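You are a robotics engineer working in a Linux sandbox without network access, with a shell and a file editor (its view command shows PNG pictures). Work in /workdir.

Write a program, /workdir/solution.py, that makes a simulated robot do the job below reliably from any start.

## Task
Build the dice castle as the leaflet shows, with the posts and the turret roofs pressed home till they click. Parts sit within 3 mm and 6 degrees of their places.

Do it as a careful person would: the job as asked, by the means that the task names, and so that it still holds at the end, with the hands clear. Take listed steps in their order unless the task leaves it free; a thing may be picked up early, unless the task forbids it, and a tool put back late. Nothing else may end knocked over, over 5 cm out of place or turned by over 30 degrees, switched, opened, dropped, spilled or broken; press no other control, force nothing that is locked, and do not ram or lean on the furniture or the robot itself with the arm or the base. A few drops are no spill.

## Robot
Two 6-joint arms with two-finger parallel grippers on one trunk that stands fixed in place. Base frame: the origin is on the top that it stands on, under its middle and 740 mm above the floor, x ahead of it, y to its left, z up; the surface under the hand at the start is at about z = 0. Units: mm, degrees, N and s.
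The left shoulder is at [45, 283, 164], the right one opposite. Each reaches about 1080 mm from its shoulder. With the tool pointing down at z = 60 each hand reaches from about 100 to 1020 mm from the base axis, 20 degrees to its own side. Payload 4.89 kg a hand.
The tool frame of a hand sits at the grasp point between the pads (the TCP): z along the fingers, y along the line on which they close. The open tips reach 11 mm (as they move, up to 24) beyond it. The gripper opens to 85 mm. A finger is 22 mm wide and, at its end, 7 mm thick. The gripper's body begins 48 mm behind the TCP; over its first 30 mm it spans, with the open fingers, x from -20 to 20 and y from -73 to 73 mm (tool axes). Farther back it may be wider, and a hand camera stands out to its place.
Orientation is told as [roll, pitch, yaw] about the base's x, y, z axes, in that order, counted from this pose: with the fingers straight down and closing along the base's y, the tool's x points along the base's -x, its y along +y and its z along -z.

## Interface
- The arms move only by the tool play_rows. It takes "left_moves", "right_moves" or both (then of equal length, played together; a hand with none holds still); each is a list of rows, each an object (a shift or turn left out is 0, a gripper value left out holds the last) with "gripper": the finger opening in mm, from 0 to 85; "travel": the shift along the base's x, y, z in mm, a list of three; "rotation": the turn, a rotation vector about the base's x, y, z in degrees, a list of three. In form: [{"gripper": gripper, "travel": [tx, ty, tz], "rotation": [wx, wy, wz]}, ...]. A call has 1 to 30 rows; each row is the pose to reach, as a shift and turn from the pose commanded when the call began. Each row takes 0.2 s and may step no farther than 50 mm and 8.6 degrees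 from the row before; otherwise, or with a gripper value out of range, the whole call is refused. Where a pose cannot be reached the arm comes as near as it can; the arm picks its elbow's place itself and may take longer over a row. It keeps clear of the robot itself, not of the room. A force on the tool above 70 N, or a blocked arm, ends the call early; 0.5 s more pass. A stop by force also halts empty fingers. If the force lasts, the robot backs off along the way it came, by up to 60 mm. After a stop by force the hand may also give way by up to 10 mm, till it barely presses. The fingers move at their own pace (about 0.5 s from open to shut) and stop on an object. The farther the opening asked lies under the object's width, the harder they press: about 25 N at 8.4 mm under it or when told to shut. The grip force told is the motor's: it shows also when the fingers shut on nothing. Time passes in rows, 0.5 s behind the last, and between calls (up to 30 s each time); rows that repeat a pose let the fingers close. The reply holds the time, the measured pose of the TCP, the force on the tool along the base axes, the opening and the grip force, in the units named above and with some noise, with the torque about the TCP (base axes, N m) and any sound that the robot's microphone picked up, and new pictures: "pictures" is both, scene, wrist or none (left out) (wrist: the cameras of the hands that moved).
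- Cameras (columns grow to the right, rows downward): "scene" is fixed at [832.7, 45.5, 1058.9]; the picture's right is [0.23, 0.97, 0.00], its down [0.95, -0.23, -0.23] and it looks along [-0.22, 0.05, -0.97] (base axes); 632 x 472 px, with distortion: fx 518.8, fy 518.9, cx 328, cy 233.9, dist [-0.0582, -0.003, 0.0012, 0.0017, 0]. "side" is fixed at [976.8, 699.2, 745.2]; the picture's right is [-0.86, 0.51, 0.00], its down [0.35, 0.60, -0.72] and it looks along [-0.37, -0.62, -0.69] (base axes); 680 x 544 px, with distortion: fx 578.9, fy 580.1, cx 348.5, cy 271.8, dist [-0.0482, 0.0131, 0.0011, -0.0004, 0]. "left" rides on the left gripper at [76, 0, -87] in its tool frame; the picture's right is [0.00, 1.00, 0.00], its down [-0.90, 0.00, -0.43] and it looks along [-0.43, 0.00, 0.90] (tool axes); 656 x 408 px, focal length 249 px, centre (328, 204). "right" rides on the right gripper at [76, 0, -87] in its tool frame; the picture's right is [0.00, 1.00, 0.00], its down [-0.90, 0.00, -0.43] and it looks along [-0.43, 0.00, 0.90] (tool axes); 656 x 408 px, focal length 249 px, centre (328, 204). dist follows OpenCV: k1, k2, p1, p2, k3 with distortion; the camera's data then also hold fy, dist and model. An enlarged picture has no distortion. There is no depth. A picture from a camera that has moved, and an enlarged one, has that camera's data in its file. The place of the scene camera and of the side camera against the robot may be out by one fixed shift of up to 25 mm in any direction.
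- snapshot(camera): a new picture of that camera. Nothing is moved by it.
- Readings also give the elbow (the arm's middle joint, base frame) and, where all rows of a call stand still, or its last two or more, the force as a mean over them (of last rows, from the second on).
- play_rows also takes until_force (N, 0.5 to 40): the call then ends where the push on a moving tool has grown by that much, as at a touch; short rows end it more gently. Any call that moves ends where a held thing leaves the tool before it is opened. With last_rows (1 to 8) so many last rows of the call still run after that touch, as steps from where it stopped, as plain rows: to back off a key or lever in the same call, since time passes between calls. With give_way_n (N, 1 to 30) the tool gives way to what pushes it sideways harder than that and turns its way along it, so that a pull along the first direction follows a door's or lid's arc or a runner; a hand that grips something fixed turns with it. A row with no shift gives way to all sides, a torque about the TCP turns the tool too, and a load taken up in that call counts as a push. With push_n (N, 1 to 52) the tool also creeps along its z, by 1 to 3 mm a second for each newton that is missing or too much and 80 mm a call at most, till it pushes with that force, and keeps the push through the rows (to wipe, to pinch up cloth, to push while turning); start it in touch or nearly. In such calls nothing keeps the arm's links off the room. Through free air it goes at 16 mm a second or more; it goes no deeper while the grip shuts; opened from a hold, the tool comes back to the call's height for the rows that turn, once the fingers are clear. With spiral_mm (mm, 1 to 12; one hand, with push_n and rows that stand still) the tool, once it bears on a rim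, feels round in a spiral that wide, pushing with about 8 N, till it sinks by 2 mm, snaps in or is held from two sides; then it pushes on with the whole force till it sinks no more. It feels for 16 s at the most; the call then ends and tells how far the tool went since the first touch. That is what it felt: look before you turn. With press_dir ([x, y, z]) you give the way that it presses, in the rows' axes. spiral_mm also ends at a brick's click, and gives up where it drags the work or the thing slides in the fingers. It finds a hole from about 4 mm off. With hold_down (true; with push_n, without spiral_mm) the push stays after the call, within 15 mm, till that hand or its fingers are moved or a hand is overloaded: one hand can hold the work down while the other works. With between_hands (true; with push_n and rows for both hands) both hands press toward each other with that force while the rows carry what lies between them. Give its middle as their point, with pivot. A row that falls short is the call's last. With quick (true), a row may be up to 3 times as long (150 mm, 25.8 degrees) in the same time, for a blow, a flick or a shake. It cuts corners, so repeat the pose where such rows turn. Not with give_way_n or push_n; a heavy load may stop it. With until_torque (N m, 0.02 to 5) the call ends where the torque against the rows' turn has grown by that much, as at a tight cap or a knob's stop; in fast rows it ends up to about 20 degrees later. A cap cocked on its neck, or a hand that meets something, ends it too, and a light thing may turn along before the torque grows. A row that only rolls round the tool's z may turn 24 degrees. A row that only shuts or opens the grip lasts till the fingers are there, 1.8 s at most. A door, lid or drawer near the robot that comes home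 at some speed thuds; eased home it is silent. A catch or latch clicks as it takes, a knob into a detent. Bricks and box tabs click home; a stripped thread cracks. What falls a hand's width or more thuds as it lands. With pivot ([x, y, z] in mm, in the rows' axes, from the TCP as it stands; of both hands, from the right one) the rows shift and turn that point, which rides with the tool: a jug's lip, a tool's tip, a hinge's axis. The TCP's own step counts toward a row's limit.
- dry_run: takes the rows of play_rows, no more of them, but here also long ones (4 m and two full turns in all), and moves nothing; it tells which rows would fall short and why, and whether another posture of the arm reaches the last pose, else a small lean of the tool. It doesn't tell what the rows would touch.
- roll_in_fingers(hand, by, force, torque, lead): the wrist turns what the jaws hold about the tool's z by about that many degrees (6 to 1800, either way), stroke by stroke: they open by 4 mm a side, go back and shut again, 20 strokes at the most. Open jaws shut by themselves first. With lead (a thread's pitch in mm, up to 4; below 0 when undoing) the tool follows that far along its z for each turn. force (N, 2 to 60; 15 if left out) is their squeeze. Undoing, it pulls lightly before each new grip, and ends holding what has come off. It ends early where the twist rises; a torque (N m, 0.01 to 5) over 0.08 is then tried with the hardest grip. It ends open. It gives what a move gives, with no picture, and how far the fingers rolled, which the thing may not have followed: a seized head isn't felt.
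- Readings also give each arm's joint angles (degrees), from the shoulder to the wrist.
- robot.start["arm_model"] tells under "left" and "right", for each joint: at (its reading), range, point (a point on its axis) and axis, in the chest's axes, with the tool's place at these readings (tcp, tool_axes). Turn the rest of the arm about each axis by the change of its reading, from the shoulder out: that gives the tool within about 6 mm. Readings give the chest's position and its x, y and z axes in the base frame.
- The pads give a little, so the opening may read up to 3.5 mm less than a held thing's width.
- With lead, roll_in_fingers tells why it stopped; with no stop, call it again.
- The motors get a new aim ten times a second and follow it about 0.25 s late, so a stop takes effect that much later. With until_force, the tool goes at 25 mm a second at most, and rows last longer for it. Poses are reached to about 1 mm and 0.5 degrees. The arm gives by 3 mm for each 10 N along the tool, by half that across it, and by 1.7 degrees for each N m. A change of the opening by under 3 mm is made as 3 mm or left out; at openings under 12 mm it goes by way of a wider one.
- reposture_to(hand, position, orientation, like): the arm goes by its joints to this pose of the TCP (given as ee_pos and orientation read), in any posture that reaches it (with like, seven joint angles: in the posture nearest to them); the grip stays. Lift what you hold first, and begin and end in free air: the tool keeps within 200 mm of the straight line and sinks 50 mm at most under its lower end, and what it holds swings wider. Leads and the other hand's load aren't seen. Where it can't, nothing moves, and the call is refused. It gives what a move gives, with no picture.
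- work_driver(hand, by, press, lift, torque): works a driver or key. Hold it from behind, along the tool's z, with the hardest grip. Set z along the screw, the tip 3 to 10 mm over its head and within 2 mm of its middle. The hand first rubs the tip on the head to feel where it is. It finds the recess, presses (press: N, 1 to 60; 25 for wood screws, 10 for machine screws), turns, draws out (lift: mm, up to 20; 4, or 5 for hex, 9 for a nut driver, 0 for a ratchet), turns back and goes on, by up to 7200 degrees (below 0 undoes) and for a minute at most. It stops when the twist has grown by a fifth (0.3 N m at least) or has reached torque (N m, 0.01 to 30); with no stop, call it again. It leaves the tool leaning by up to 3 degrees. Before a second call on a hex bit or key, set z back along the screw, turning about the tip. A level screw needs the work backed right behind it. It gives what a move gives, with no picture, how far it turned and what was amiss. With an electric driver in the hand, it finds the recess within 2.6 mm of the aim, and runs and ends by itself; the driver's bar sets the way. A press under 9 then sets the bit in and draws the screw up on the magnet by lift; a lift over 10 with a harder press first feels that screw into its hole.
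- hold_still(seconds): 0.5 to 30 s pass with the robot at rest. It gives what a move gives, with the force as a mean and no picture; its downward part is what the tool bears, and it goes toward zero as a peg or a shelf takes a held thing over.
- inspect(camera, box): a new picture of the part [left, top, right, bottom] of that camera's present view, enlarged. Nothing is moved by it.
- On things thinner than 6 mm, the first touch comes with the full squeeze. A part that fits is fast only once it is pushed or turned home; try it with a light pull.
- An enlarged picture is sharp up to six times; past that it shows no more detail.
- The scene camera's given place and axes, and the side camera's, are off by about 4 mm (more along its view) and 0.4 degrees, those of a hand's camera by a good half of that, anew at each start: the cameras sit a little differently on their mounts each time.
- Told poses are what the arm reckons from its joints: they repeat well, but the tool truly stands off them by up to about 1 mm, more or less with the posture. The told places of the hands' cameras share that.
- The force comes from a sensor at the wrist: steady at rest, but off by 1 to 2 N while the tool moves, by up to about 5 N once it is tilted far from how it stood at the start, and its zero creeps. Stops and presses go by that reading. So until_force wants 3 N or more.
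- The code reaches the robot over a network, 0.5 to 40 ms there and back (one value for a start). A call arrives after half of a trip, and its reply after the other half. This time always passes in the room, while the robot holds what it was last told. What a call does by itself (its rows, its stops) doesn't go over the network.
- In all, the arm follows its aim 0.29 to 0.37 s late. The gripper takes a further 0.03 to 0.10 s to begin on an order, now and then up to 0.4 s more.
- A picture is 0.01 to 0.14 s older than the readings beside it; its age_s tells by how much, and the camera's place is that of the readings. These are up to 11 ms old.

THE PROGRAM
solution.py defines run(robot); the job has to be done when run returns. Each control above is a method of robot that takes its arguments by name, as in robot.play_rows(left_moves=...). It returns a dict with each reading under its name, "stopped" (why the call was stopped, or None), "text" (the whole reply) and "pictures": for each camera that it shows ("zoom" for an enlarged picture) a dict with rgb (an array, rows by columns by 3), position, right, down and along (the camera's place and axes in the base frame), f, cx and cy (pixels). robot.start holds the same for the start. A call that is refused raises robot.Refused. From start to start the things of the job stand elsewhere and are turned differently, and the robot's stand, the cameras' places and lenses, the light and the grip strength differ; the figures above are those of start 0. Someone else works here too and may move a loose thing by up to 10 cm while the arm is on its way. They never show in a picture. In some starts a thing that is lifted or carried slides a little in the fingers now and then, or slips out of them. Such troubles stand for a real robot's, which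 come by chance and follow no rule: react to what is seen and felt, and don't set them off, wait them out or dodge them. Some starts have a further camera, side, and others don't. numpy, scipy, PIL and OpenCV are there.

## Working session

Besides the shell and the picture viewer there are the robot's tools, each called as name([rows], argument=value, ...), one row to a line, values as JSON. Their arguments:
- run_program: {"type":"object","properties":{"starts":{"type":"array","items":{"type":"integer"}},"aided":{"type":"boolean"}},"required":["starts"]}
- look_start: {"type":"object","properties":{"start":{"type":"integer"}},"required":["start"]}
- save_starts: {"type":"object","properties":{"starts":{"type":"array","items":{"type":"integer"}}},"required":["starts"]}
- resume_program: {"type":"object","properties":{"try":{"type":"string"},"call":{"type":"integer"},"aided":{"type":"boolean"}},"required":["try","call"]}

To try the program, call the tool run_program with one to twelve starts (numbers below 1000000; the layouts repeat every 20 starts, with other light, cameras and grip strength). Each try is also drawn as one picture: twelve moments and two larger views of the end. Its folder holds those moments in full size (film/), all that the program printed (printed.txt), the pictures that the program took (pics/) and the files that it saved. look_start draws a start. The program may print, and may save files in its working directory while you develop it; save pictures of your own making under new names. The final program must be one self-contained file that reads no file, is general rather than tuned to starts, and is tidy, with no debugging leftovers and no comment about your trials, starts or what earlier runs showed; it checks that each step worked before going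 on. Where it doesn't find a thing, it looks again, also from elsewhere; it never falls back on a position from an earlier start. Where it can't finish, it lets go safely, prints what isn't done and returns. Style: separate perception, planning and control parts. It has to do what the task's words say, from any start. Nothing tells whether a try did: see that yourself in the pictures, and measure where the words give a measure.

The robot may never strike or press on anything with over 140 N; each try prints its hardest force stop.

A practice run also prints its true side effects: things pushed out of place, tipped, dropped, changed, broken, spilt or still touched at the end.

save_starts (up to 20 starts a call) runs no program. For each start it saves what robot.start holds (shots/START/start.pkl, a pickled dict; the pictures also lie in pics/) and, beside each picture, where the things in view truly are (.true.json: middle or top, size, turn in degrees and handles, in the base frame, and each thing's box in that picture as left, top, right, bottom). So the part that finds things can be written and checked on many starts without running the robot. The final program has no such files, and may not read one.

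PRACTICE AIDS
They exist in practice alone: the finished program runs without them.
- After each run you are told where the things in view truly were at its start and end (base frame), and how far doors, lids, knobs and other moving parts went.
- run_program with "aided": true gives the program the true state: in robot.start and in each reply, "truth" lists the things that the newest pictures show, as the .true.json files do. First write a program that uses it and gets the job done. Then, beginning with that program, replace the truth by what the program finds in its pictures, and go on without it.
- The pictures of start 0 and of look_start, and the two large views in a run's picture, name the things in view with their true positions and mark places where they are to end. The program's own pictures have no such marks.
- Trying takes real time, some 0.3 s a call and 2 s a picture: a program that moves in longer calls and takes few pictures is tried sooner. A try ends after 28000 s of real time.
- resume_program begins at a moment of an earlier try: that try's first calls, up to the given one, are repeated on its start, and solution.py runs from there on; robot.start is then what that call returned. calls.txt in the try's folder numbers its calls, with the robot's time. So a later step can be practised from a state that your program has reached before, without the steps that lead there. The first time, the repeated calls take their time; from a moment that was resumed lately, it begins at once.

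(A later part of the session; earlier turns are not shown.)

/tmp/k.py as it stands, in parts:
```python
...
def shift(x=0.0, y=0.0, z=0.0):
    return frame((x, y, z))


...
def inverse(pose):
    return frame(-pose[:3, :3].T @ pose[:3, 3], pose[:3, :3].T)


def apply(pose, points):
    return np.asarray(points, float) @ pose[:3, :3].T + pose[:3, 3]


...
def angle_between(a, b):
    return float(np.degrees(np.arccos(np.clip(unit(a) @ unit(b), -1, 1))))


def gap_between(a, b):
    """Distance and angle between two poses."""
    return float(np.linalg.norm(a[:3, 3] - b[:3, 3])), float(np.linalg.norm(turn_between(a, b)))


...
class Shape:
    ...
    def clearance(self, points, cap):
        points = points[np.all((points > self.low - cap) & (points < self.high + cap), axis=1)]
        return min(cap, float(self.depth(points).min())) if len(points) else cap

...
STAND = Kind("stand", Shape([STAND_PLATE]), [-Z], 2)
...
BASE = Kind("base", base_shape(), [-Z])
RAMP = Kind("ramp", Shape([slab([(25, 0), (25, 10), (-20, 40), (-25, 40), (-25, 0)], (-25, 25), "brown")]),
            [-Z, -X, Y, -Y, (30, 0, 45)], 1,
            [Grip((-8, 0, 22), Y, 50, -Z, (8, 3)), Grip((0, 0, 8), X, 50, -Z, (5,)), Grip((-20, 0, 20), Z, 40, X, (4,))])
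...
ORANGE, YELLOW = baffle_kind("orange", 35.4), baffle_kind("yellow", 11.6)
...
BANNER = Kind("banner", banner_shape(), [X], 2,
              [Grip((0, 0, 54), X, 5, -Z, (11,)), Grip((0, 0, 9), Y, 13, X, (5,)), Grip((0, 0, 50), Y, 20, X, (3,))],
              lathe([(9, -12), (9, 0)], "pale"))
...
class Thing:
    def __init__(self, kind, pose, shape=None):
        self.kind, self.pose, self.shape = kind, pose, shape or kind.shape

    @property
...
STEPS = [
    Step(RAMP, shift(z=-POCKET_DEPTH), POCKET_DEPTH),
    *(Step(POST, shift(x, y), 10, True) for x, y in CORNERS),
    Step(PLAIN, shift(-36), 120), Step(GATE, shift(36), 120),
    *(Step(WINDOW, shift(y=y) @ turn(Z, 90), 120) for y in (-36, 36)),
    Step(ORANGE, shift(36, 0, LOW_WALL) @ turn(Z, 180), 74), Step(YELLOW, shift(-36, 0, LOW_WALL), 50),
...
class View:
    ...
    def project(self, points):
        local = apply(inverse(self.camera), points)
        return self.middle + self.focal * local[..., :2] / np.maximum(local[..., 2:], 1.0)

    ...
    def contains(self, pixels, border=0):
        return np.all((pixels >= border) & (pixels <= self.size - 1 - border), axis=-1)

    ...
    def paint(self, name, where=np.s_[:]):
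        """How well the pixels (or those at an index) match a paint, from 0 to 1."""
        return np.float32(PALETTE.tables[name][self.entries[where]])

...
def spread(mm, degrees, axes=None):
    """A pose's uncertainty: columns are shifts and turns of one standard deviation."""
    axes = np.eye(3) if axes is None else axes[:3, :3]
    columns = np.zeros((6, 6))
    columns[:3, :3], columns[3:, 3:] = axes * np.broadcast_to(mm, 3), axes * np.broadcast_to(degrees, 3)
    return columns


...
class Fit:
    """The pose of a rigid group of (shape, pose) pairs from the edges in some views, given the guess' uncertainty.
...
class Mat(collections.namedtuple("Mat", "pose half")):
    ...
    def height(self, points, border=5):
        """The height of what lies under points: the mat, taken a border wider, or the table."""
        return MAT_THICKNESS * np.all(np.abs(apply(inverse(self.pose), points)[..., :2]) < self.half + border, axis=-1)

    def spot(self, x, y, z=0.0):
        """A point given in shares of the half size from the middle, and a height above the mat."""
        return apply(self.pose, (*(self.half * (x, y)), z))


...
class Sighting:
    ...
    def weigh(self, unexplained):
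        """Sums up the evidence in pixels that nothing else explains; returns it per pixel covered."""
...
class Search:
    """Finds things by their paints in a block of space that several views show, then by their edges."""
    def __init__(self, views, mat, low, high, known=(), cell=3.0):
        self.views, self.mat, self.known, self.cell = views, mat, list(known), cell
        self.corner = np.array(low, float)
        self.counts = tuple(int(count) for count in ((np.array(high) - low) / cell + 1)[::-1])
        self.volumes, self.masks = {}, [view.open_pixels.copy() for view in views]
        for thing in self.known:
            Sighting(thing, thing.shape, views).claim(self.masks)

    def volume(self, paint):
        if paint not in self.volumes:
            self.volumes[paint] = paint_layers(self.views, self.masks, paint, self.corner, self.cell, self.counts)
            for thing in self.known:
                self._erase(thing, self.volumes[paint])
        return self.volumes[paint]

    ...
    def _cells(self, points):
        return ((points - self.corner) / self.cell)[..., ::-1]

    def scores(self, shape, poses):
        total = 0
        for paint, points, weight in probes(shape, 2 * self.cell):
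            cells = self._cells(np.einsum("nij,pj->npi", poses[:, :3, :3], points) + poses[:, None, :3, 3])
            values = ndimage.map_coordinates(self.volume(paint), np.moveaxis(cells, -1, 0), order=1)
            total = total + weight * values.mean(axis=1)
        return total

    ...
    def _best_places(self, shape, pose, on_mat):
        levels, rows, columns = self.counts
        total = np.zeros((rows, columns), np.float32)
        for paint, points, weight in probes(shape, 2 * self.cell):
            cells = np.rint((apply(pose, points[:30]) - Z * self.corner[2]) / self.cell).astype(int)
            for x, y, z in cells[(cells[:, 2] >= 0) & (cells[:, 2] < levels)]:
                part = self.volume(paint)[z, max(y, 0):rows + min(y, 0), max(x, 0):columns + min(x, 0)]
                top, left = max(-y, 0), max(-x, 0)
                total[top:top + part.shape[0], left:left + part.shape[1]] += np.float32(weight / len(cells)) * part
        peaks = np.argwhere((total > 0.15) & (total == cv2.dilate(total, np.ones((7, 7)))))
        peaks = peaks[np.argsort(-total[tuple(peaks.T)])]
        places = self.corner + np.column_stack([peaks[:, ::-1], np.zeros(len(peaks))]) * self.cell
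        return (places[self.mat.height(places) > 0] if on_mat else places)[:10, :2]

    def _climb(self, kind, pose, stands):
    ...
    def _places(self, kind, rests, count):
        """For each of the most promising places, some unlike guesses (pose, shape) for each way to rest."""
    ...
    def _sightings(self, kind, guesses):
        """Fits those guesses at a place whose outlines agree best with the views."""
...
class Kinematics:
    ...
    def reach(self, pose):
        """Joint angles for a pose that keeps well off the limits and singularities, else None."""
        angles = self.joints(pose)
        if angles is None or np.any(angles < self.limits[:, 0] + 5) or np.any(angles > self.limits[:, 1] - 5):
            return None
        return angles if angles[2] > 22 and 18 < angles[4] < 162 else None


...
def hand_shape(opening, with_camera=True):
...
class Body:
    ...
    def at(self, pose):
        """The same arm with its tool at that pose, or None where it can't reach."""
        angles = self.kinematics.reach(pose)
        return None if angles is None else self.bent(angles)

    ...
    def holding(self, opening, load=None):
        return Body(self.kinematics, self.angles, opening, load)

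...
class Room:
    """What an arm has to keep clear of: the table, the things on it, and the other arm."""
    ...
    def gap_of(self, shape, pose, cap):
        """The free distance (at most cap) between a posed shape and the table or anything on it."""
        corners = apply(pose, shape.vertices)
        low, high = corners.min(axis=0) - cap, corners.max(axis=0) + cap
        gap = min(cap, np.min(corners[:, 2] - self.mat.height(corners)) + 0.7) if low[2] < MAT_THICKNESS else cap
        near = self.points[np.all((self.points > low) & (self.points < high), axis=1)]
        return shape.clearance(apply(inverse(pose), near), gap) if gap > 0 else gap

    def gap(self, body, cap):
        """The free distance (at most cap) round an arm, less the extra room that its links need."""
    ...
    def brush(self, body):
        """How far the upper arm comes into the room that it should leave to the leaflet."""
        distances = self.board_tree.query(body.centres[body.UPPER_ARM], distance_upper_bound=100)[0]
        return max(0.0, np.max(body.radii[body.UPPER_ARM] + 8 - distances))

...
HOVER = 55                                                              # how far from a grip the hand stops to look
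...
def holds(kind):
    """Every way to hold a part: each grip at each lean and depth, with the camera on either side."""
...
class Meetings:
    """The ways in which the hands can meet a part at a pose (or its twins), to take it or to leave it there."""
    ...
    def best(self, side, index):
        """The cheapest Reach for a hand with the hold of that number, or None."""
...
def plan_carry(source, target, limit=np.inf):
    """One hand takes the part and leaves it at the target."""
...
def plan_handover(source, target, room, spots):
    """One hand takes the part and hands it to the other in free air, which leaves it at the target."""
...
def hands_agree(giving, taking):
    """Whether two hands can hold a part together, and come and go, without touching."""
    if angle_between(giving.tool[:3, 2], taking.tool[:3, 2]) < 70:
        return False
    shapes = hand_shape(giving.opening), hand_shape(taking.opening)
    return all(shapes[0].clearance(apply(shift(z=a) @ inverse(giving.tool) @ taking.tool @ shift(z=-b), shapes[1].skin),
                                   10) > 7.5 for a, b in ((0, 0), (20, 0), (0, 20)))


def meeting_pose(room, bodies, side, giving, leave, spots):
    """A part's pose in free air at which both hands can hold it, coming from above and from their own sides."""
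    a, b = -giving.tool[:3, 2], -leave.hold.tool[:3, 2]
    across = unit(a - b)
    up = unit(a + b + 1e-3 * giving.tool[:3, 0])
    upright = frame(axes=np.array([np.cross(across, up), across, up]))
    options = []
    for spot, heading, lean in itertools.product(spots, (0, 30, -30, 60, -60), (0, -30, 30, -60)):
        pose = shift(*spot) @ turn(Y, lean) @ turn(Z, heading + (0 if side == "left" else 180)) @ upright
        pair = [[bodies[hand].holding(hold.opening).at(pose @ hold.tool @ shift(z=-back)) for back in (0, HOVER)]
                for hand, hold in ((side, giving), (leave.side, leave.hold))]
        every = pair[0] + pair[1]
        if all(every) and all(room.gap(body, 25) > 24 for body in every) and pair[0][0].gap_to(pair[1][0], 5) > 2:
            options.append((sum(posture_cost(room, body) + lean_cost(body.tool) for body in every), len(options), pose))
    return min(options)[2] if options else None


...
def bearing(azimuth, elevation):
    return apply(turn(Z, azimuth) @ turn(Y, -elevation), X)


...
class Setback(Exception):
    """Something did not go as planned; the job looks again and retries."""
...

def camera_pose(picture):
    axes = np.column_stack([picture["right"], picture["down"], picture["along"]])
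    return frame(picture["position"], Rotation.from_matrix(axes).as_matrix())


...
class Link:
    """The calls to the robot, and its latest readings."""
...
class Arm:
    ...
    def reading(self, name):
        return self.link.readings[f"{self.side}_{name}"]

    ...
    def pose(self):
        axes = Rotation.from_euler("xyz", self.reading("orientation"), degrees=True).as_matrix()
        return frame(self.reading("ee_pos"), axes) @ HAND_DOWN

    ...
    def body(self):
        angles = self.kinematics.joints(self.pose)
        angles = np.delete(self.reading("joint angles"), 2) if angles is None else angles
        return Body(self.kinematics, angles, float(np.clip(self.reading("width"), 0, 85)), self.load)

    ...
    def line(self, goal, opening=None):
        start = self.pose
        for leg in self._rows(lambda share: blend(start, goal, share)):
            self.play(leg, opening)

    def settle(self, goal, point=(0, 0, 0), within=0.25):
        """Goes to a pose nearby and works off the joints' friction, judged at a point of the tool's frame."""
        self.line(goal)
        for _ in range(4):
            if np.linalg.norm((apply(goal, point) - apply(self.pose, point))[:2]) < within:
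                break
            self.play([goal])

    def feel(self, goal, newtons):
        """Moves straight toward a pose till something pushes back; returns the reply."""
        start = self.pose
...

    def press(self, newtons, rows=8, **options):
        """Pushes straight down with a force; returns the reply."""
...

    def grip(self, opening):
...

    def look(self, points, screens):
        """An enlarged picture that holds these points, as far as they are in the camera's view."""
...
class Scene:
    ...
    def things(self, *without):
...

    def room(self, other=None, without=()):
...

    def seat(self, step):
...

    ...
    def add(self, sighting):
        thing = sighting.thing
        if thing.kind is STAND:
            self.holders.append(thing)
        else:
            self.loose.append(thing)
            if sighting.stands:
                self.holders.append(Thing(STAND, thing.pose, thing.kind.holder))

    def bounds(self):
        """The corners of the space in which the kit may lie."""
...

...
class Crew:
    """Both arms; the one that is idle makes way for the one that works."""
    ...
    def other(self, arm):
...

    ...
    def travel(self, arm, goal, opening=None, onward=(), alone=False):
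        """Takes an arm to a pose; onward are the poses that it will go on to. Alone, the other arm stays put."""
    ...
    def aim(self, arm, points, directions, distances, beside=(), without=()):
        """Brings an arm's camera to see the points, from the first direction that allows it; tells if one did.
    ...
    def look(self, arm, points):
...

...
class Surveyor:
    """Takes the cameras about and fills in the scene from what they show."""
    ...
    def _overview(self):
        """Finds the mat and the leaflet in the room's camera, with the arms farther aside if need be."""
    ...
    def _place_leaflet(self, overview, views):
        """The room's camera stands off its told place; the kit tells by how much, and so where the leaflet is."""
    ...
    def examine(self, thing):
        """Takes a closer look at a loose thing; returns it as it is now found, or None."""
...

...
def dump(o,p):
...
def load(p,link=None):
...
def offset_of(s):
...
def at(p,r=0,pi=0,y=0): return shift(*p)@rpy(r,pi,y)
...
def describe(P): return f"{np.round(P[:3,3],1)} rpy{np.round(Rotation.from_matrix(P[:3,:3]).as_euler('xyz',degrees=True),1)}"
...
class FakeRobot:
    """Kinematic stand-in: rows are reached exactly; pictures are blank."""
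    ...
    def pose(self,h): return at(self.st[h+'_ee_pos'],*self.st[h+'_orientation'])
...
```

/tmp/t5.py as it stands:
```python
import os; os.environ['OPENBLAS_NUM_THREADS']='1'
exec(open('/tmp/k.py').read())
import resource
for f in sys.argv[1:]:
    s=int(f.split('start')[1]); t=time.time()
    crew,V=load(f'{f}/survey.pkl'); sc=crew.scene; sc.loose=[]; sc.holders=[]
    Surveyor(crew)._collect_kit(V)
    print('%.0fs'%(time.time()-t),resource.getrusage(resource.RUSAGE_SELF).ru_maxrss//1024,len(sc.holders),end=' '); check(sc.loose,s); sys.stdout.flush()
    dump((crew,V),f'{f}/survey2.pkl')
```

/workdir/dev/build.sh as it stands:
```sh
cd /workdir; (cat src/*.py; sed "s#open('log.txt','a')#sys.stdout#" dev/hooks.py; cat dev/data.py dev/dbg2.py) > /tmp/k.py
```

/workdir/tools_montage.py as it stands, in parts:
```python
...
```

```bash
cd /workdir; cat > /tmp/t10.py <<'EOF'
exec(open('/tmp/k.py').read())
crew,V=load('runs/009_start2/survey2.pkl'); sc=crew.scene
known=[t for t in sc.things() if t.kind.slender or t.kind in(STAND,BASE)]
se=Search(V,sc.mat,*sc.bounds(),known)
for G in se._places(ORANGE,ORANGE.rests,12):
    print(np.round(G[0][0][:2,3]),len(G),'%.2f'%se.scores(ORANGE.shape,G[0][0][None])[0],end='; ')
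crew,E=load('runs/009_start2/examine.pkl')
P=np.array([[599,362,z] for z in (10,20,30,40)],float)
print([(v.side[0],int(m[tuple(np.int32(v.project(P[2]))[::-1])]),round(float(v.paint('orange')[tuple(np.int32(v.project(P[2]))[::-1])]),2)) for v,m in zip(V,se.masks) if v.contains(v.project(P[2]))])
print(ndimage.map_coordinates(se.volume('orange'),se._cells(P).T,order=1))
vol=se.volume('orange'); im=np.uint8(np.clip(vol[:20].max(0)*255,0,255)); cv2.imwrite('m1.png',cv2.resize(im.T,None,fx=2.5,fy=2.5))
EOF
python3 /tmp/t10.py
```

```text
[695. 511.] 40 0.66; [722. 496.] 38 0.57; [ 824. -338.] 21 0.55; [ 824. -203.] 12 0.54; [572. 358.] 44 0.54; [779. 514.] 31 0.53; [ 824. -302.] 19 0.53; [ 824. -242.] 21 0.53; [824.  79.] 8 0.50; [ 824. -248.] 9 0.49; [824.  40.] 4 0.49; [677. 502.] 28 0.49; [('l', 1, 0.99), ('l', 1, 0.99), ('l', 1, 1.0), ('l', 1, 1.0), ('r', 1, 0.0), ('r', 1, 0.0)]
[0.6884895  0.6361563  0.45946613 0.37639728]
```

View /workdir/m1.png

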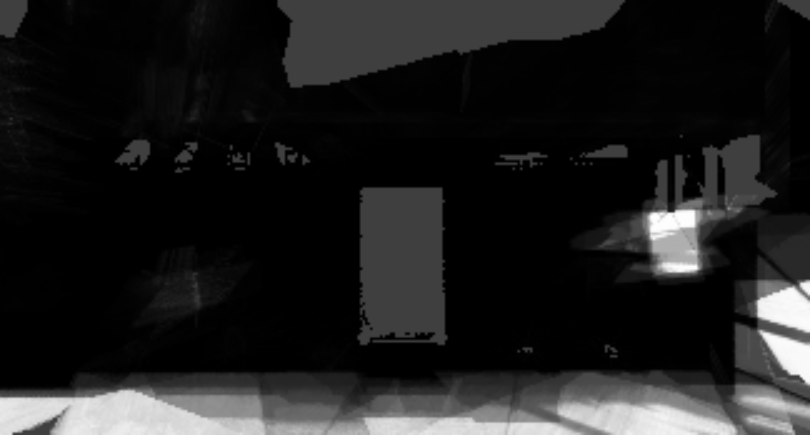

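```bash
cd /workdir; python3 - <<'EOF'
p='src/e_find.py'; s=open(p).read()
s=s.replace('''        return (places[self.mat.height(places) > 0] if on_mat else places)[:10, :2]
''','''        centres = places + apply(pose, shape.centre)
        margins = np.minimum(centres - self.corner, self.far_corner - centres)[:, :2].min(axis=1)
        return places[(margins > 0.7 * min(shape.radius, 50)) & (self.mat.height(centres) >= on_mat)][:10, :2]
''')
s=s.replace("        self.corner = np.array(low, float)\n","        self.corner, self.far_corner = np.array(low, float), np.array(high, float)\n")
open(p,'w').write(s)
EOF
sh dev/build.sh; cat > /tmp/t10.py <<'EOF'
exec(open('/tmp/k.py').read())
crew,V=load('runs/009_start2/survey2.pkl'); sc=crew.scene
known=[t for t in sc.things() if t.kind.slender or t.kind in(STAND,BASE)]
se=Search(V,sc.mat,*sc.bounds(),known)
for G in se._places(ORANGE,ORANGE.rests,5):
    print(np.round(G[0][0][:2,3]),len(G),'%.2f'%se.scores(ORANGE.shape,G[0][0][None])[0])
    for si in se._sightings(ORANGE,G): m=si.weigh(se.masks); print('   ',np.round(si.thing.centre),'%.0f q%.2f m%.2f %.0f'%(angle_between(si.thing.pose[:3,2],Z),si.quality,m,si.worth))
EOF
python3 /tmp/t10.py
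```

```text
[572. 358.] 44 0.54
    [600. 362.  27.] 46 q0.31 m0.43 1561
    [600. 362.  27.] 46 q0.31 m0.43 1559
    [604. 362.  25.] 80 q0.22 m0.41 994
    [600. 362.  27.] 46 q0.30 m0.43 1556
    [604. 362.  25.] 78 q0.22 m0.42 997
    [604. 362.  25.] 81 q0.22 m0.41 1009
[686. 505.] 28 0.50
    [704. 502.  23.] 151 q0.13 m0.36 127
    [717. 503.  11.] 128 q0.11 m0.30 74
[743. 514.] 26 0.47
    [731. 485.  29.] 95 q0.06 m0.08 9
[578. 358.] 28 0.43
    [566. 359.  25.] 148 q0.12 m0.19 205
[665. 496.] 5 0.39
```

```bash
cd /workdir; cat > src/k_build.py <<'EOF'


# ======================================================================================
# The job: fetching each part and fitting it
# ======================================================================================

LIFT, STANDOFF = 25, 3      # how far a part is drawn straight up when taken, and held over its seat's entry for aiming


class Builder:
    def __init__(self, robot):
        self.crew = Crew(Link(robot))
        self.surveyor = Surveyor(self.crew)

    @property
    def scene(self):
        return self.crew.scene

    def meetings(self, kind, pose, rise, without=(), preferred=None):
        bodies = {side: arm.body.holding(85) for side, arm in self.crew.arms.items()}
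        return Meetings(self.scene.room(without=without), bodies, kind, pose, rise, preferred)

    def plan(self, thing, step):
        """The best way to get a thing to a step's seat: in one hand, from hand to hand, or by a stopover."""
        scene = self.scene
        source = self.meetings(thing.kind, thing.pose, LIFT, [thing])
        target = self.meetings(thing.kind, scene.seat(step), step.travel + LIFT, [thing], thing.pose)
        plans = [plan_carry(source, target)]
        if not plans[0] or plans[0].cost > 7:
            spots = [scene.mat.spot(x, y, 270) for x in (0, 0.7) for y in (0, -0.25, 0.25)]
            plans.append(plan_handover(source, target, source.room, spots))
        return min(filter(None, plans), key=lambda plan: plan.cost, default=None)

    def grasp(self, arm, reach, thing, uncertainty):
        """Looks at a thing from just before it, then moves in and shuts the fingers on it."""
        crew, hold, pose = self.crew, reach.hold, reach.pose
        for _ in range(3):
            view = crew.look(arm, apply(pose, thing.shape.vertices * 1.15))
            fit = Fit([(thing.shape, pose)], uncertainty, [view], self.scene.things(thing))
            if fit.support < 0.4:
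                raise Lost(thing)
            moved, pose = gap_between(pose @ hold.tool, fit.pose @ hold.tool)[0], fit.pose
            if moved < 5:
                break
            arm.line(pose @ hold.tool @ shift(z=-HOVER))
        tool = pose @ hold.tool
        arm.line(tool @ shift(z=-HOVER + 12))
        arm.feel(tool, 6)
        if gap_between(arm.pose, tool)[0] > 3:
            arm.line(tool @ shift(z=-HOVER))
            raise Lost(thing)
        arm.settle(tool, within=0.6)
        if not -4 < arm.grip(0) - hold.width < 2.5:
            arm.grip(hold.opening)
            arm.line(tool @ shift(z=-HOVER))
            raise Lost(thing)
        arm.load = Thing(thing.kind, inverse(hold.tool))

    def take(self, reach, thing):
        arm, tool = self.crew.arms[reach.side], reach.pose @ reach.hold.tool
        self.crew.travel(arm, tool @ shift(z=-HOVER), reach.hold.opening, [tool, shift(z=LIFT) @ tool])
        per_mm = np.degrees(1 / thing.shape.radius)
        self.grasp(arm, reach, thing, spread((2.5, 2.5, 0.8), np.array([0.7, 0.7, 1.5]) * per_mm))
        self.scene.loose.remove(thing)
        arm.line(shift(z=LIFT) @ arm.pose)
        return arm

    def hand_over(self, giver, plan):
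        taker, tool = self.crew.other(giver), plan.receive.pose @ plan.receive.hold.tool
        self.crew.travel(giver, plan.give.pose @ plan.give.hold.tool)
        self.crew.travel(taker, tool @ shift(z=-HOVER), plan.receive.hold.opening, alone=True)
        self.grasp(taker, plan.receive, Thing(giver.load.kind, plan.receive.pose), spread(2, 3))
        giver.load = None
        giver.grip(plan.give.hold.opening)
        giver.line(giver.pose @ shift(z=-HOVER))
        return taker

    def fetch(self, step):
        """Gets a part for a step into a hand that can fit it; returns that arm."""
        plans = {thing: self.plan(thing, step) for thing in self.scene.loose if thing.kind is step.kind}
        thing = min(plans, key=lambda thing: plans[thing].cost if plans[thing] else np.inf)
        if not thing.stands:
            thing = self.surveyor.examine(thing)
        plan = self.plan(thing, step)
        arm = self.take(plan.take, thing)
        if plan.give:
            arm = self.hand_over(arm, plan)
        arm.load.pose = arm.load.pose @ inverse(plan.leave.pose) @ self.scene.seat(step)
        return arm

    def tool_for(self, arm, step, height):
        return shift(z=height) @ self.scene.seat(step) @ inverse(arm.load.pose)

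    def bring_watcher(self, arm, step):
        """Brings the other hand's camera to see the entry from the side that the arm's own camera judges worst."""
        skin = apply(shift(z=step.travel + STANDOFF) @ self.scene.seat(step), step.kind.shape.skin)
        points = skin[skin[:, 2] < skin[:, 2].min() + 40]
        sight = (self.tool_for(arm, step, step.travel) @ arm.mount)[:3, 3] - points.mean(axis=0)
        azimuth = np.degrees(np.arctan2(sight[1], sight[0]))
        directions = [bearing(azimuth + side * aside, elevation)
                      for aside, elevation in ((90, 32), (70, 32), (110, 32), (90, 45), (90, 20), (60, 45), (120, 45),
                                               (45, 30), (135, 30)) for side in (1, -1)]
        beside = [arm.body.at(self.tool_for(arm, step, height)) for height in (step.travel, step.travel + LIFT, 0)]
        beside += [arm.body.holding(arm.body.opening + 18).at(self.tool_for(arm, step, 0) @ shift(z=-HOVER))]
        watcher = self.crew.other(arm)
        found = self.crew.aim(watcher, points[::len(points) // 60 + 1], directions, (210, 260), list(filter(None, beside)))
        return [watcher] if found else []

    def castle_views(self, arms, step, part):
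        """Views of a part at its seat or over it, each set right against the castle."""
        scene = self.scene
        entry = apply(shift(z=step.travel) @ scene.seat(step), step.kind.shape.vertices)
        entry = np.array([*entry.mean(axis=0)[:2], entry[:, 2].min()])
        around = entry + np.array(list(itertools.product((-42, 42), (-42, 42), (-22, 0))))
        points = np.vstack([apply(part.pose, part.shape.vertices), around])
        views = [self.crew.look(arm, points) for arm in arms]
        others = scene.loose + scene.holders + [part]
        fit = Fit(scene.castle, spread((3, 3, 1), (0.2, 0.2, 1)), views, others, most=150, pivot=entry)
        if fit.support < 0.35:
            raise Lost(scene.castle[0])
        for view in views:
            view.camera = inverse(fit.motion) @ view.camera
            own = Fit(scene.castle, spread(1, 0.25), [view], others, (0.6, 0.2, 0), pivot=entry)
            view.camera = inverse(own.motion) @ view.camera
        return views, fit.motion

    def line_up(self, arm, watchers, step, height, within):
        """Sees how the held part stands to its seat, and brings it to a height over that."""
        for _ in range(3):
            part = Thing(step.kind, arm.pose @ arm.load.pose)
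            views, _ = self.castle_views([arm] + watchers, step, part)
            fit = Fit([part], spread((2.5, 1.5, 2.5), (1.2, 3, 1.2), arm.pose), views, self.scene.things(),
                      pivot=arm.pose[:3, 3])
            if fit.support < 0.35:
                raise Setback(f"the {step.kind.name} isn't seen in the fingers")
            arm.load.pose = inverse(arm.pose) @ fit.pose
            change = np.linalg.norm(apply(fit.pose, part.shape.vertices) - apply(part.pose, part.shape.vertices), axis=1)
            arm.settle(self.tool_for(arm, step, height), arm.load.pose[:3, 3])
            if change.max() < within:
                break

    def height_over_seat(self, arm, step):
        return (arm.pose @ arm.load.pose)[2, 3] - self.scene.seat(step)[2, 3]

    def insert(self, arm, step):
        crew = self.crew
        crew.travel(arm, self.tool_for(arm, step, step.travel + LIFT), onward=[self.tool_for(arm, step, 0)])
        watchers = self.bring_watcher(arm, step)
        self.line_up(arm, watchers, step, step.travel + 12, 8)
        for attempt in range(3):
            arm.line(self.tool_for(arm, step, step.travel + STANDOFF))
            self.line_up(arm, watchers, step, step.travel + STANDOFF, 1.2)
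            arm.feel(self.tool_for(arm, step, -4), 8)
            if self.height_over_seat(arm, step) < (step.travel - 3.5 if step.clicks else 2):
                break
        else:
            raise Setback(f"the {step.kind.name} doesn't go in")
        if step.clicks:
            arm.press(32)
            arm.press(2, rows=4)
        arm.load = None
        arm.grip(min(arm.reading("width") + 15, 85))
        arm.line(arm.pose @ shift(z=-HOVER))
        part = Thing(step.kind, self.scene.seat(step))
        views, _ = self.castle_views([arm] + watchers, step, part)
        fit = Fit([part], spread(2, 2), views, self.scene.things())
        self.scene.castle.append(part)
        return fit

    def mount(self, step):
        arm = self.fetch(step)
        return self.insert(arm, step)
EOF
python3 - <<'EOF'
p='src/h_control.py'; s=open(p).read()
s=s.replace('''def camera_pose(''','''class Lost(Setback):
    """A thing isn't where it was last seen."""

    def __init__(self, thing):
        super().__init__(f"the {thing.kind.name} isn't where it was")
        self.thing = thing


def camera_pose(''',1)
open(p,'w').write(s)
p='src/c_kit.py'; s=open(p).read()
s=s.replace('''    def __init__(self, kind, pose, shape=None):
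        self.kind, self.pose, self.shape = kind, pose, shape or kind.shape
''','''    stands = False      # whether it is in its holder

    def __init__(self, kind, pose, shape=None):
        self.kind, self.pose, self.shape = kind, pose, shape or kind.shape
''')
open(p,'w').write(s)
p='src/i_job.py'; s=open(p).read()
s=s.replace('''            if sighting.stands:
''','''            thing.stands = sighting.stands
            if thing.stands:
''')
open(p,'w').write(s)
EOF
sh dev/build.sh; ls -d runs/008* runs/009* | xargs -n 6 -P 2 python3 /tmp/t5.py
cat > /tmp/p1.py <<'EOF'
import os; os.environ['OPENBLAS_NUM_THREADS']='1'
exec(open('/tmp/k.py').read())
def lean(r): return f"{r.side[0]}{angle_between((r.pose@r.hold.tool)[:3,2],-Z):.0f}"
for f in sys.argv[1:]:
    s=int(f.split('start')[1]); t=time.time()
    r=FakeRobot(s%20); B=Builder(r); crew,V=load(f'{f}/survey2.pkl',B.crew.link); B.crew=crew; sc=crew.scene; out=[]
    for step in STEPS:
        t0=time.time()
        plans={th:B.plan(th,step) for th in sc.loose if th.kind is step.kind}
        th=min(plans,key=lambda th:plans[th].cost if plans[th] else 1e9); p=plans[th]
        out.append(step.kind.name[:3]+(f" {p.cost:.1f} {lean(p.take)}{'>>' if p.give else '>'}{lean(p.leave)}" if p else ' NONE')+(f' ({time.time()-t0:.0f}s)' if time.time()-t0>4 else ''))
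        sc.loose.remove(th); sc.castle.append(Thing(step.kind,sc.seat(step)))
    print(s,'%.0fs'%(time.time()-t),'|'.join(out),flush=True)
EOF
ls -d runs/008* runs/009* | xargs -n 6 -P 2 python3 /tmp/p1.py
```

```text
35s 386 12 0 18 med 1.0 
36s 403 12 2 18 med 0.9 
34s 387 12 11 18 med 1.4 ramp e[ -4  -8 -12] t148/0 | ring e[ 0 -1 -8] t179/0
37s 403 12 31 18 med 0.9 
37s 413 12 13 18 med 1.0 
34s 403 12 4 18 med 0.9 ring e[ 0  1 -8] t180/0
34s 413 12 5 18 med 0.6 roof e[-4 -3 10] t21/115
33s 404 12 6 18 med 0.9 
24s 414 12 16 18 med 0.6 
26s 404 12 7 18 med 0.7 
21s 414 12 19 18 med 0.6 
27s 404 12 9 18 med 1.0 Traceback (most recent call last):
  File "/tmp/p1.py", line 9, in <module>
    plans={th:B.plan(th,step) for th in sc.loose if th.kind is step.kind}
              ~~~~~~^^^^^^^^^
  File "<string>", line 1803, in plan
  File "<string>", line 1797, in meetings
  File "<string>", line 1462, in body
  File "<string>", line 1457, in pose
  File "<string>", line 1453, in reading
AttributeError: 'NoneType' object has no attribute 'readings'
Traceback (most recent call last):
  File "/tmp/p1.py", line 9, in <module>
    plans={th:B.plan(th,step) for th in sc.loose if th.kind is step.kind}
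              ~~~~~~^^^^^^^^^
  File "<string>", line 1803, in plan
  File "<string>", line 1797, in meetings
  File "<string>", line 1462, in body
  File "<string>", line 1457, in pose
  File "<string>", line 1453, in reading
AttributeError: 'NoneType' object has no attribute 'readings'
```

```bash
cd /workdir; sed -i 's/B.crew=crew; sc=crew.scene/B.crew.scene=sc=crew.scene/' /tmp/p1.py; ls -d runs/008* runs/009* | xargs -n 6 -P 2 python3 /tmp/p1.py
```

```text
2 25s ram 0.8 r0>r0|pos 0.0 l0>l0|pos 0.0 r0>r0|pos 0.0 l1>l0|pos 0.0 l0>l0|pla 0.0 l2>l0|gat 0.0 r2>r0|win 0.0 l1>l0|win 1.0 l15>l15|ora NONE|yel 0.3 l15>l15|rin 0.2 r1>r0|roo 0.3 r1>r0 (7s)|roo 3.6 r5>>l0 (7s)|roo 3.6 r40>r75|roo 3.6 r6>>l0|ban 0.3 r15>r15|ban 23.6 r29>r30
0 34s ram NONE|pos 0.0 l0>l0|pos 0.0 l0>l0|pos 0.0 r0>r0|pos 0.0 l0>l0|pla 0.0 l1>l0|gat 0.0 r2>r0|win 0.0 l1>l0|win 0.2 l15>l15|ora 29.9 l17>>r0|yel 0.2 l1>l0|rin 0.1 l2>l0|roo 0.3 r1>r0 (9s)|roo 3.6 r5>>l0 (10s)|roo 3.6 r5>>l0 (7s)|roo 3.6 r9>>l0|ban 0.5 r15>r15|ban 26.1 r29>r30
31 18s ram 0.1 r1>r0|pos 0.0 l1>l0|pos 0.0 r0>r0|pos 0.0 l0>l0|pos 0.0 l0>l0|pla 0.0 r1>r0|gat 0.0 r1>r0|win 0.0 l1>l0|win 0.0 l1>l0|ora 19.5 l19>>r0|yel 0.0 l0>l0|rin 0.3 r1>r0|roo 0.5 r1>r0 (6s)|roo 3.6 l40>l75 (6s)|roo 4.6 r26>r90|roo 3.6 r4>>l0|ban 0.0 l1>l0|ban 0.1 l1>l0
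11 28s ram NONE|pos 0.0 r1>r0|pos 0.0 l1>l0|pos 0.0 l1>l0|pos 0.0 l0>l0|pla 0.0 l1>l0|gat 0.0 r1>r0|win 0.0 l1>l0|win 0.0 l1>l0|ora 5.8 l18>>r0|yel 0.0 l0>l0|rin 4.2 r1>>l30|roo 0.5 r7>r0 (9s)|roo 3.6 r4>>l0 (9s)|roo 4.6 r23>r90|roo 3.7 r8>>l0|ban 0.0 l0>l0|ban 0.2 l14>l15
4 28s ram 0.8 r1>r0|pos 0.0 r0>r0|pos 0.0 l0>l0|pos 0.0 l0>l0|pos 0.0 l0>l0|pla 0.0 l1>l0|gat 0.0 r2>r0|win 0.0 l1>l0|win 0.0 l1>l0|ora 27.7 l15>>r0|yel 0.0 l1>l0|rin NONE|roo 0.3 r4>r0 (9s)|roo 3.7 r4>>l0 (9s)|roo 3.9 r22>>l0|roo 3.7 r5>>l0|ban 0.0 l0>l0|ban 0.0 l0>l0
13 29s ram 0.1 r0>r0|pos 0.0 l0>l0|pos 0.0 l0>l0|pos 0.0 l0>l0|pos 0.0 r0>r0|pla 0.0 l1>l0|gat 0.0 r1>r0|win 0.0 l1>l0|win 0.0 l2>l0|ora 5.8 l41>>r0|yel 0.0 l1>l0|rin 0.2 r2>r0|roo 0.3 r2>r0 (9s)|roo 3.6 r5>>l0 (9s)|roo 4.5 r25>r90|roo NONE|ban 0.6 r30>r30|ban 20.9 l1>l0
6 28s ram 0.1 r0>r0|pos 0.0 r0>r0|pos 0.0 l0>l0|pos 0.0 l1>l0|pos 0.0 l1>l0|pla 0.0 l2>l0|gat 0.0 r2>r0|win 0.0 l1>l0|win 0.0 l2>l0|ora 0.0 l1>l0|yel 0.0 l1>l0|rin 0.2 r1>r0|roo 0.4 r6>r0 (9s)|roo 3.6 r4>>l0 (9s)|roo 4.1 r6>>l0 (6s)|roo NONE|ban 0.0 l0>l0|ban 0.7 l15>l15
5 28s ram 0.3 r14>r15|pos 0.0 l0>l0|pos 0.0 l1>l0|pos 0.0 l0>l0|pos 0.0 r0>r0|pla 0.0 l1>l0|gat 0.0 r1>r0|win 0.0 l1>l0|win 0.0 l1>l0|ora 0.0 l0>l0|yel 0.0 l1>l0|rin 0.2 r1>r0|roo 0.3 r2>r0 (9s)|roo 3.6 r4>>l0 (9s)|roo 3.8 r10>>l0 (6s)|roo NONE|ban 0.0 l0>l0|ban 0.0 l0>l0
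7 30s ram 0.3 r14>r15|pos 0.0 l0>l0|pos 0.0 l0>l0|pos 0.0 l0>l0|pos 0.0 l0>l0|pla 0.0 l2>l0|gat 0.0 r2>r0|win 0.0 l1>l0|win 0.0 l2>l0|ora 4.8 l17>>r0|yel 0.0 l1>l0|rin 0.3 l2>l0|roo 0.3 r2>r0 (9s)|roo 3.6 r4>>l0 (9s)|roo 3.6 r5>>l0 (6s)|roo 3.6 r5>>l0|ban 0.0 l0>l0|ban 0.0 l0>l0
16 23s ram 0.0 l1>l0|pos 0.0 r0>r0|pos 0.0 l1>l0|pos 0.0 l0>l0|pos 0.0 l0>l0|pla 0.0 l1>l0|gat 0.0 r1>r0|win 0.0 l1>l0|win 0.0 l1>l0|ora 0.0 l0>l0|yel 0.0 l1>l0|rin 0.2 r1>r0|roo 0.3 r1>r0 (9s)|roo 3.6 r4>>l0 (9s)|roo 4.6 r25>r90|roo 3.6 r4>>l0|ban 0.0 l0>l0|ban 0.0 l0>l0
9 30s ram 0.3 l0>l0|pos 0.0 l0>l0|pos 0.0 l0>l0|pos 0.0 l0>l0|pos 0.0 l0>l0|pla 0.0 l1>l0|gat 0.0 l1>l0|win 0.0 l0>l0|win 0.0 l1>l0|ora 20.9 l4>>r0|yel 0.0 l1>l0|rin 0.3 r1>r0|roo 0.7 r3>r15 (9s)|roo 3.7 r4>>l0 (9s)|roo 3.7 l5>>r0 (7s)|roo 3.7 r6>>l0|ban 0.0 l0>l0|ban 0.2 l14>l15
19 23s ram 0.4 r14>r15|pos 0.0 l0>l0|pos 0.0 l0>l0|pos 0.0 l0>l0|pos 0.0 l0>l0|pla 0.0 l1>l0|gat 0.0 l2>l0|win 0.0 l1>l0|win 0.0 l1>l0|ora 0.0 l0>l0|yel 0.0 l1>l0|rin 0.2 l2>l0|roo 0.3 r1>r0 (9s)|roo 3.6 r5>>l0 (7s)|roo 4.1 r40>r75|roo 4.3 r14>>l0|ban 0.0 l0>l0|ban 0.2 l14>l15
```

```bash
cd /workdir; python3 - <<'EOF'
p='src/g_choose.py'; s=open(p).read()
a=s.index("    shapes = hand_shape(giving.opening)"); b=s.index("def meeting_pose")
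s=s[:a]+'''    stages = [(giving.width, 0, taking.opening, 20), (giving.width, 0, taking.opening, 0),
              (giving.width, 0, taking.width, 0), (giving.opening, 0, taking.width, 0),
              (giving.opening, 20, taking.width, 0)]
    return all(hand_shape(first).clearance(apply(shift(z=a) @ inverse(giving.tool) @ taking.tool @ shift(z=-b),
                                                 hand_shape(second).skin), 10) > 6.5 for first, a, second, b in stages)


'''+s[b:]
open(p,'w').write(s)
EOF
cat >> dev/dbg2.py <<'EOF'

def why(M,side,hold,pose,sc):
    tool=pose@hold.tool; room=M.room; out=[]
    def culprit(body):
        c={}
        for t in sc.things()+[sc.leaflet]:
            if np.linalg.norm(t.centre-apply(pose,M.kind.shape.centre))<3: continue
            c[t.kind.name]=min(c.get(t.kind.name,9),Room(sc.mat,None,[t]).gap(body,6))
        if Room(sc.mat,None,[]).gap(body,6)<1.4: return 'table/self'
        k=min(c,key=c.get); return k
    if room.gap_of(hand_shape(hold.width),tool,2)<1.4:
        c=apply(tool,hand_shape(hold.width).vertices)
        if np.min(c[:,2]-sc.mat.height(c))<.7: return 'table'
    for n,(opening,stop) in enumerate(((hold.opening,tool),(hold.opening,tool@shift(z=-HOVER)),(hold.width,shift(z=M.rise)@tool))):
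        body=M.bodies[side].holding(opening).at(stop)
        if body is None: return 'reach'
        g=room.gap(body,6)
        if g<1.4: return f'{n}{culprit(body)}{g:.0f}'
        out.append(room.brush(body))
    return f'ok b{max(out):.0f}'
def offline(f):
    s=int(f.split('start')[1]); r=FakeRobot(s%20); B=Builder(r); B.crew.scene=load(f'{f}/survey2.pkl',B.crew.link)[0].scene; return B
def advance(B,n):
    sc=B.scene
    for step in STEPS[:n]:
        c=[t for t in sc.loose if t.kind is step.kind]
        if step.kind is not STEPS[n].kind: sc.loose.remove(c[0])
        sc.castle.append(Thing(step.kind,sc.seat(step)))
def report(B,th,n,maxlean=95):
    step=STEPS[n]; sc=B.scene
    S=B.meetings(th.kind,th.pose,LIFT,[th]); T=B.meetings(th.kind,sc.seat(step),step.travel+LIFT,[th])
    for i,h in enumerate(holds(th.kind)):
        k=np.argmin(S.costs[i]); tool=S.twins[k]@h.tool; l=angle_between(tool[:3,2],-Z)
        if l<maxlean:
            print(f"c{h.cost:.1f} w{h.width} lean{l:.0f} cam{np.round(tool[:2,0],1)}",[why(S,sd,h,S.twins[k],sc) for sd in('left','right')],[(lambda b:b and round(b.cost,1))(T.best(sd,i)) for sd in('left','right')])
EOF
sh dev/build.sh; cat > /tmp/p2.py <<'EOF'
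exec(open('/tmp/k.py').read())
B=offline('runs/008_start0'); th=[t for t in B.scene.loose if t.kind is RAMP][0]; print(describe(th.pose)); report(B,th,0,50)
EOF
python3 /tmp/p2.py
```

```text
[ 435.9 -144.1    4.4] rpy[  6.7  -2.1 -80.5]
c0.1 w50 lean47 cam[-0.   0.7] ['0leaflet-38', '0leaflet-3'] [None, None]
c0.5 w50 lean47 cam[-0.   0.7] ['0leaflet-37', '0leaflet-1'] [None, None]
c0.1 w50 lean47 cam[ 0.  -0.7] ['0leaflet-38', '0table/self-3'] [None, None]
c0.5 w50 lean47 cam[ 0.  -0.7] ['0leaflet-37', '0table/self-1'] [None, None]
c0.0 w50 lean33 cam[-0.1  0.8] ['0leaflet-16', '0leaflet-8'] [None, None]
c0.4 w50 lean33 cam[-0.1  0.8] ['0leaflet-14', '0leaflet-6'] [np.float64(0.3), np.float64(0.3)]
c0.0 w50 lean33 cam[ 0.1 -0.8] ['0leaflet-16', '0leaflet-8'] [None, None]
c0.4 w50 lean33 cam[ 0.1 -0.8] ['0leaflet-14', '0leaflet-6'] [np.float64(0.8), np.float64(0.8)]
c0.0 w50 lean18 cam[-0.1  0.9] ['0post-2', '0leaflet-9'] [None, None]
c0.4 w50 lean18 cam[-0.1  0.9] ['0post-1', '0leaflet-8'] [np.float64(0.1), np.float64(0.1)]
c0.0 w50 lean18 cam[ 0.1 -0.9] ['0post-2', '0leaflet-9'] [None, None]
c0.4 w50 lean18 cam[ 0.1 -0.9] ['0post-1', '0leaflet-8'] [np.float64(0.6), np.float64(0.5)]
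c0.0 w50 lean7 cam[-0.2  1. ] ['0post0', '0post0'] [np.float64(0.0), np.float64(0.0)]
c0.4 w50 lean7 cam[-0.2  1. ] ['0post0', '0post0'] [np.float64(0.0), np.float64(0.0)]
c0.0 w50 lean7 cam[ 0.2 -1. ] ['0post0', '0post0'] [np.float64(0.6), np.float64(0.5)]
c0.4 w50 lean7 cam[ 0.2 -1. ] ['0post0', '0post0'] [np.float64(0.6), np.float64(0.5)]
c0.0 w50 lean14 cam[-0.2  1. ] ['0post-9', '0post-9'] [np.float64(0.2), np.float64(0.2)]
c0.4 w50 lean14 cam[-0.2  1. ] ['0post-9', '0post-9'] [np.float64(0.1), np.float64(0.1)]
c0.0 w50 lean14 cam[ 0.2 -1. ] ['0post-9', '0post-9'] [np.float64(0.8), np.float64(0.8)]
c0.4 w50 lean14 cam[ 0.2 -1. ] ['0post-9', '0post-9'] [np.float64(0.7), np.float64(0.6)]
c0.0 w50 lean29 cam[-0.2  0.9] ['0post-12', '0post-12'] [None, None]
c0.4 w50 lean29 cam[-0.2  0.9] ['0post-12', '0post-12'] [np.float64(20.0), np.float64(0.3)]
c0.0 w50 lean29 cam[ 0.2 -0.9] ['0post-12', '0post-12'] [None, None]
c0.4 w50 lean29 cam[ 0.2 -0.9] ['0post-12', '0post-12'] [np.float64(20.7), np.float64(0.9)]
c0.1 w50 lean43 cam[-0.2  0.7] ['0post-11', '0post-11'] [None, None]
c0.5 w50 lean43 cam[-0.2  0.7] ['0post-11', '0post-11'] [None, np.float64(1.4)]
c0.1 w50 lean43 cam[ 0.2 -0.7] ['0post-11', '0post-11'] [None, None]
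c0.5 w50 lean43 cam[ 0.2 -0.7] ['0post-11', '0post-11'] [None, np.float64(2.0)]
c1.1 w50 lean38 cam[0.8 0.1] ['table', 'table'] [None, None]
c1.1 w50 lean38 cam[-0.8 -0.1] ['table', 'table'] [None, None]
c1.0 w50 lean23 cam[0.9 0.1] ['0post-16', 'reach'] [None, None]
c1.0 w50 lean23 cam[-0.9 -0.1] ['0post-16', '0post-16'] [None, None]
c1.0 w50 lean9 cam[1.  0.2] ['ok b0', 'ok b0'] [None, None]
c1.0 w50 lean9 cam[-1.  -0.2] ['ok b0', 'ok b0'] [None, None]
c1.0 w50 lean7 cam[1.  0.2] ['ok b0', 'ok b0'] [None, None]
c1.0 w50 lean7 cam[-1.  -0.2] ['ok b0', 'ok b0'] [None, None]
c1.0 w50 lean22 cam[0.9 0.2] ['0leaflet-47', 'ok b0'] [None, None]
c1.0 w50 lean22 cam[-0.9 -0.2] ['0leaflet-47', 'ok b0'] [None, None]
c1.0 w50 lean37 cam[0.8 0.2] ['table', 'table'] [None, None]
c1.0 w50 lean37 cam[-0.8 -0.2] ['table', 'table'] [None, None]
```

```bash
cd /workdir; cat > /tmp/p2.py <<'EOF'
exec(open('/tmp/k.py').read())
B=offline('runs/008_start0'); sc=B.scene; advance(B,17); th=max([t for t in sc.loose if t.kind is BANNER],key=lambda t:t.pose[1,3]); sc.loose=[th]; print(describe(th.pose),describe(sc.leaflet.pose))
S=B.meetings(th.kind,th.pose,LIFT,[th]); T=B.meetings(th.kind,sc.seat(STEPS[17]),37,[th])
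f=lambda b:b and round(float(b.cost),1)
for i,h in enumerate(holds(BANNER)):
    r=[f(M.best(sd,i)) for M in(S,T) for sd in('left','right')]
    if any(x is not None for x in r) and h.tool[:3,1].sum()>0: print(h.width,np.round(h.tool[:3,2],1),r)
EOF
python3 /tmp/p2.py
```

```text
[730.7 284.9  17.9] rpy[-0.5  0.2 -0.8] [356.1 122.   17.9] rpy[ 0.1 -0.1 10.4]
5 [ 0.  -0.9 -0.5] [26.1, None, None, None]
5 [ 0.  -0.7 -0.7] [21.4, None, 25.7, 0.7]
5 [ 0.  -0.5 -0.9] [20.6, 25.8, 19.6, 0.3]
5 [ 0.  -0.3 -1. ] [21.2, None, 17.0, 0.1]
5 [ 0.  0. -1.] [22.7, None, 15.4, 0.2]
5 [ 0.   0.3 -1. ] [21.2, None, 16.9, 0.2]
5 [ 0.   0.5 -0.9] [20.6, 26.0, 19.4, 0.4]
5 [ 0.   0.7 -0.7] [21.3, None, 25.7, 0.8]
5 [ 0.   0.9 -0.5] [None, None, None, 1.3]
5 [ 0.  1. -0.] [27.6, None, None, None]
20 [ 0.7  0.  -0.7] [22.6, None, None, None]
20 [ 0.5  0.  -0.9] [19.0, None, None, None]
20 [ 0.3  0.  -1. ] [19.2, None, 25.7, None]
20 [ 0.  0. -1.] [22.6, None, 15.8, 0.5]
20 [-0.3  0.  -1. ] [None, None, 0.7, 0.6]
```

```bash
cd /workdir; cat > /tmp/p3.py <<'EOF'
exec(open('/tmp/k.py').read())
for f in sorted(glob.glob('runs/008*')+glob.glob('runs/009*')):
    s=int(f.split('start')[1]); crew,V=load(f'{f}/survey2.pkl'); sc=crew.scene
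    B=Builder(FakeRobot(s%20))
    if '008' in f:
        ov=B.surveyor._overview(); sc.leaflet=B.scene.leaflet; B.crew.scene=sc; B.surveyor._place_leaflet(ov,V); dump((crew,V),f'{f}/survey2.pkl')
    room=sc.room(); g=Fit([sc.leaflet],spread((4,4,1),(.2,.2,1)),V)
    out=[]
    for p in ((480,500,340),apply(np.eye(4),(730,285,75))+offset_of(s)):
        b=B.crew.arms['left'].body.at(at(p)); d=room.board_tree.query(b.centres[:14])[0]; out.append((np.round(d[:3].min()),np.round(d[3:].min()),int(d[3:].argmin())))
    print(s,np.round(sc.leaflet.pose[:3,3]),np.round(g.pose[:3,3]-sc.leaflet.pose[:3,3],1),'%.2f'%g.support,[tuple(map(int,o)) for o in out])
EOF
python3 /tmp/p3.py; grep -h -i "leaflet\|side" runs/007*/printed.txt | head
```

```text
0 [354. 122.   1.] [-0.9  2.3 -1.4] 0.95 [(81, 62, 2), (145, 44, 3)]
11 [367. 114.   0.] [-1.7 -2.1 -1.9] 0.92 [(108, 97, 2), (177, 70, 4)]
13 [372.  75.   0.] [-0.8  0.2 -1.6] 0.92 [(90, 84, 2), (157, 58, 4)]
5 [371. -52.   0.] [-0.9  0.2 -1.6] 0.89 [(172, 179, 3), (207, 161, 4)]
16 [357.  28.   0.] [-1.   0.6 -1.8] 0.95 [(149, 143, 2), (214, 107, 5)]
19 [379. 167.   0.] [-0.5  0.4 -1.2] 0.96 [(114, 103, 2), (163, 62, 4)]
2 [360. 104.  -0.] [-0.7  0.2 -1.2] 0.91 [(68, 57, 2), (137, 34, 3)]
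31 [365. 111.   0.] [-2.2  1.3 -2.9] 0.95 [(107, 96, 2), (175, 68, 4)]
4 [379. 144.  -0.] [-1.2 -1.5 -0.1] 0.93 [(108, 96, 2), (172, 69, 4)]
6 [357.  93.   0.] [ 0.   1.5 -0.3] 0.93 [(99, 86, 2), (168, 59, 4)]
7 [396.  12.   0.] [-2.2 -0.6 -0.1] 0.85 [(150, 146, 2), (197, 112, 4)]
9 [351. 173.   0.] [-0.6  0.8 -2.3] 0.92 [(113, 104, 2), (158, 64, 4)]
```

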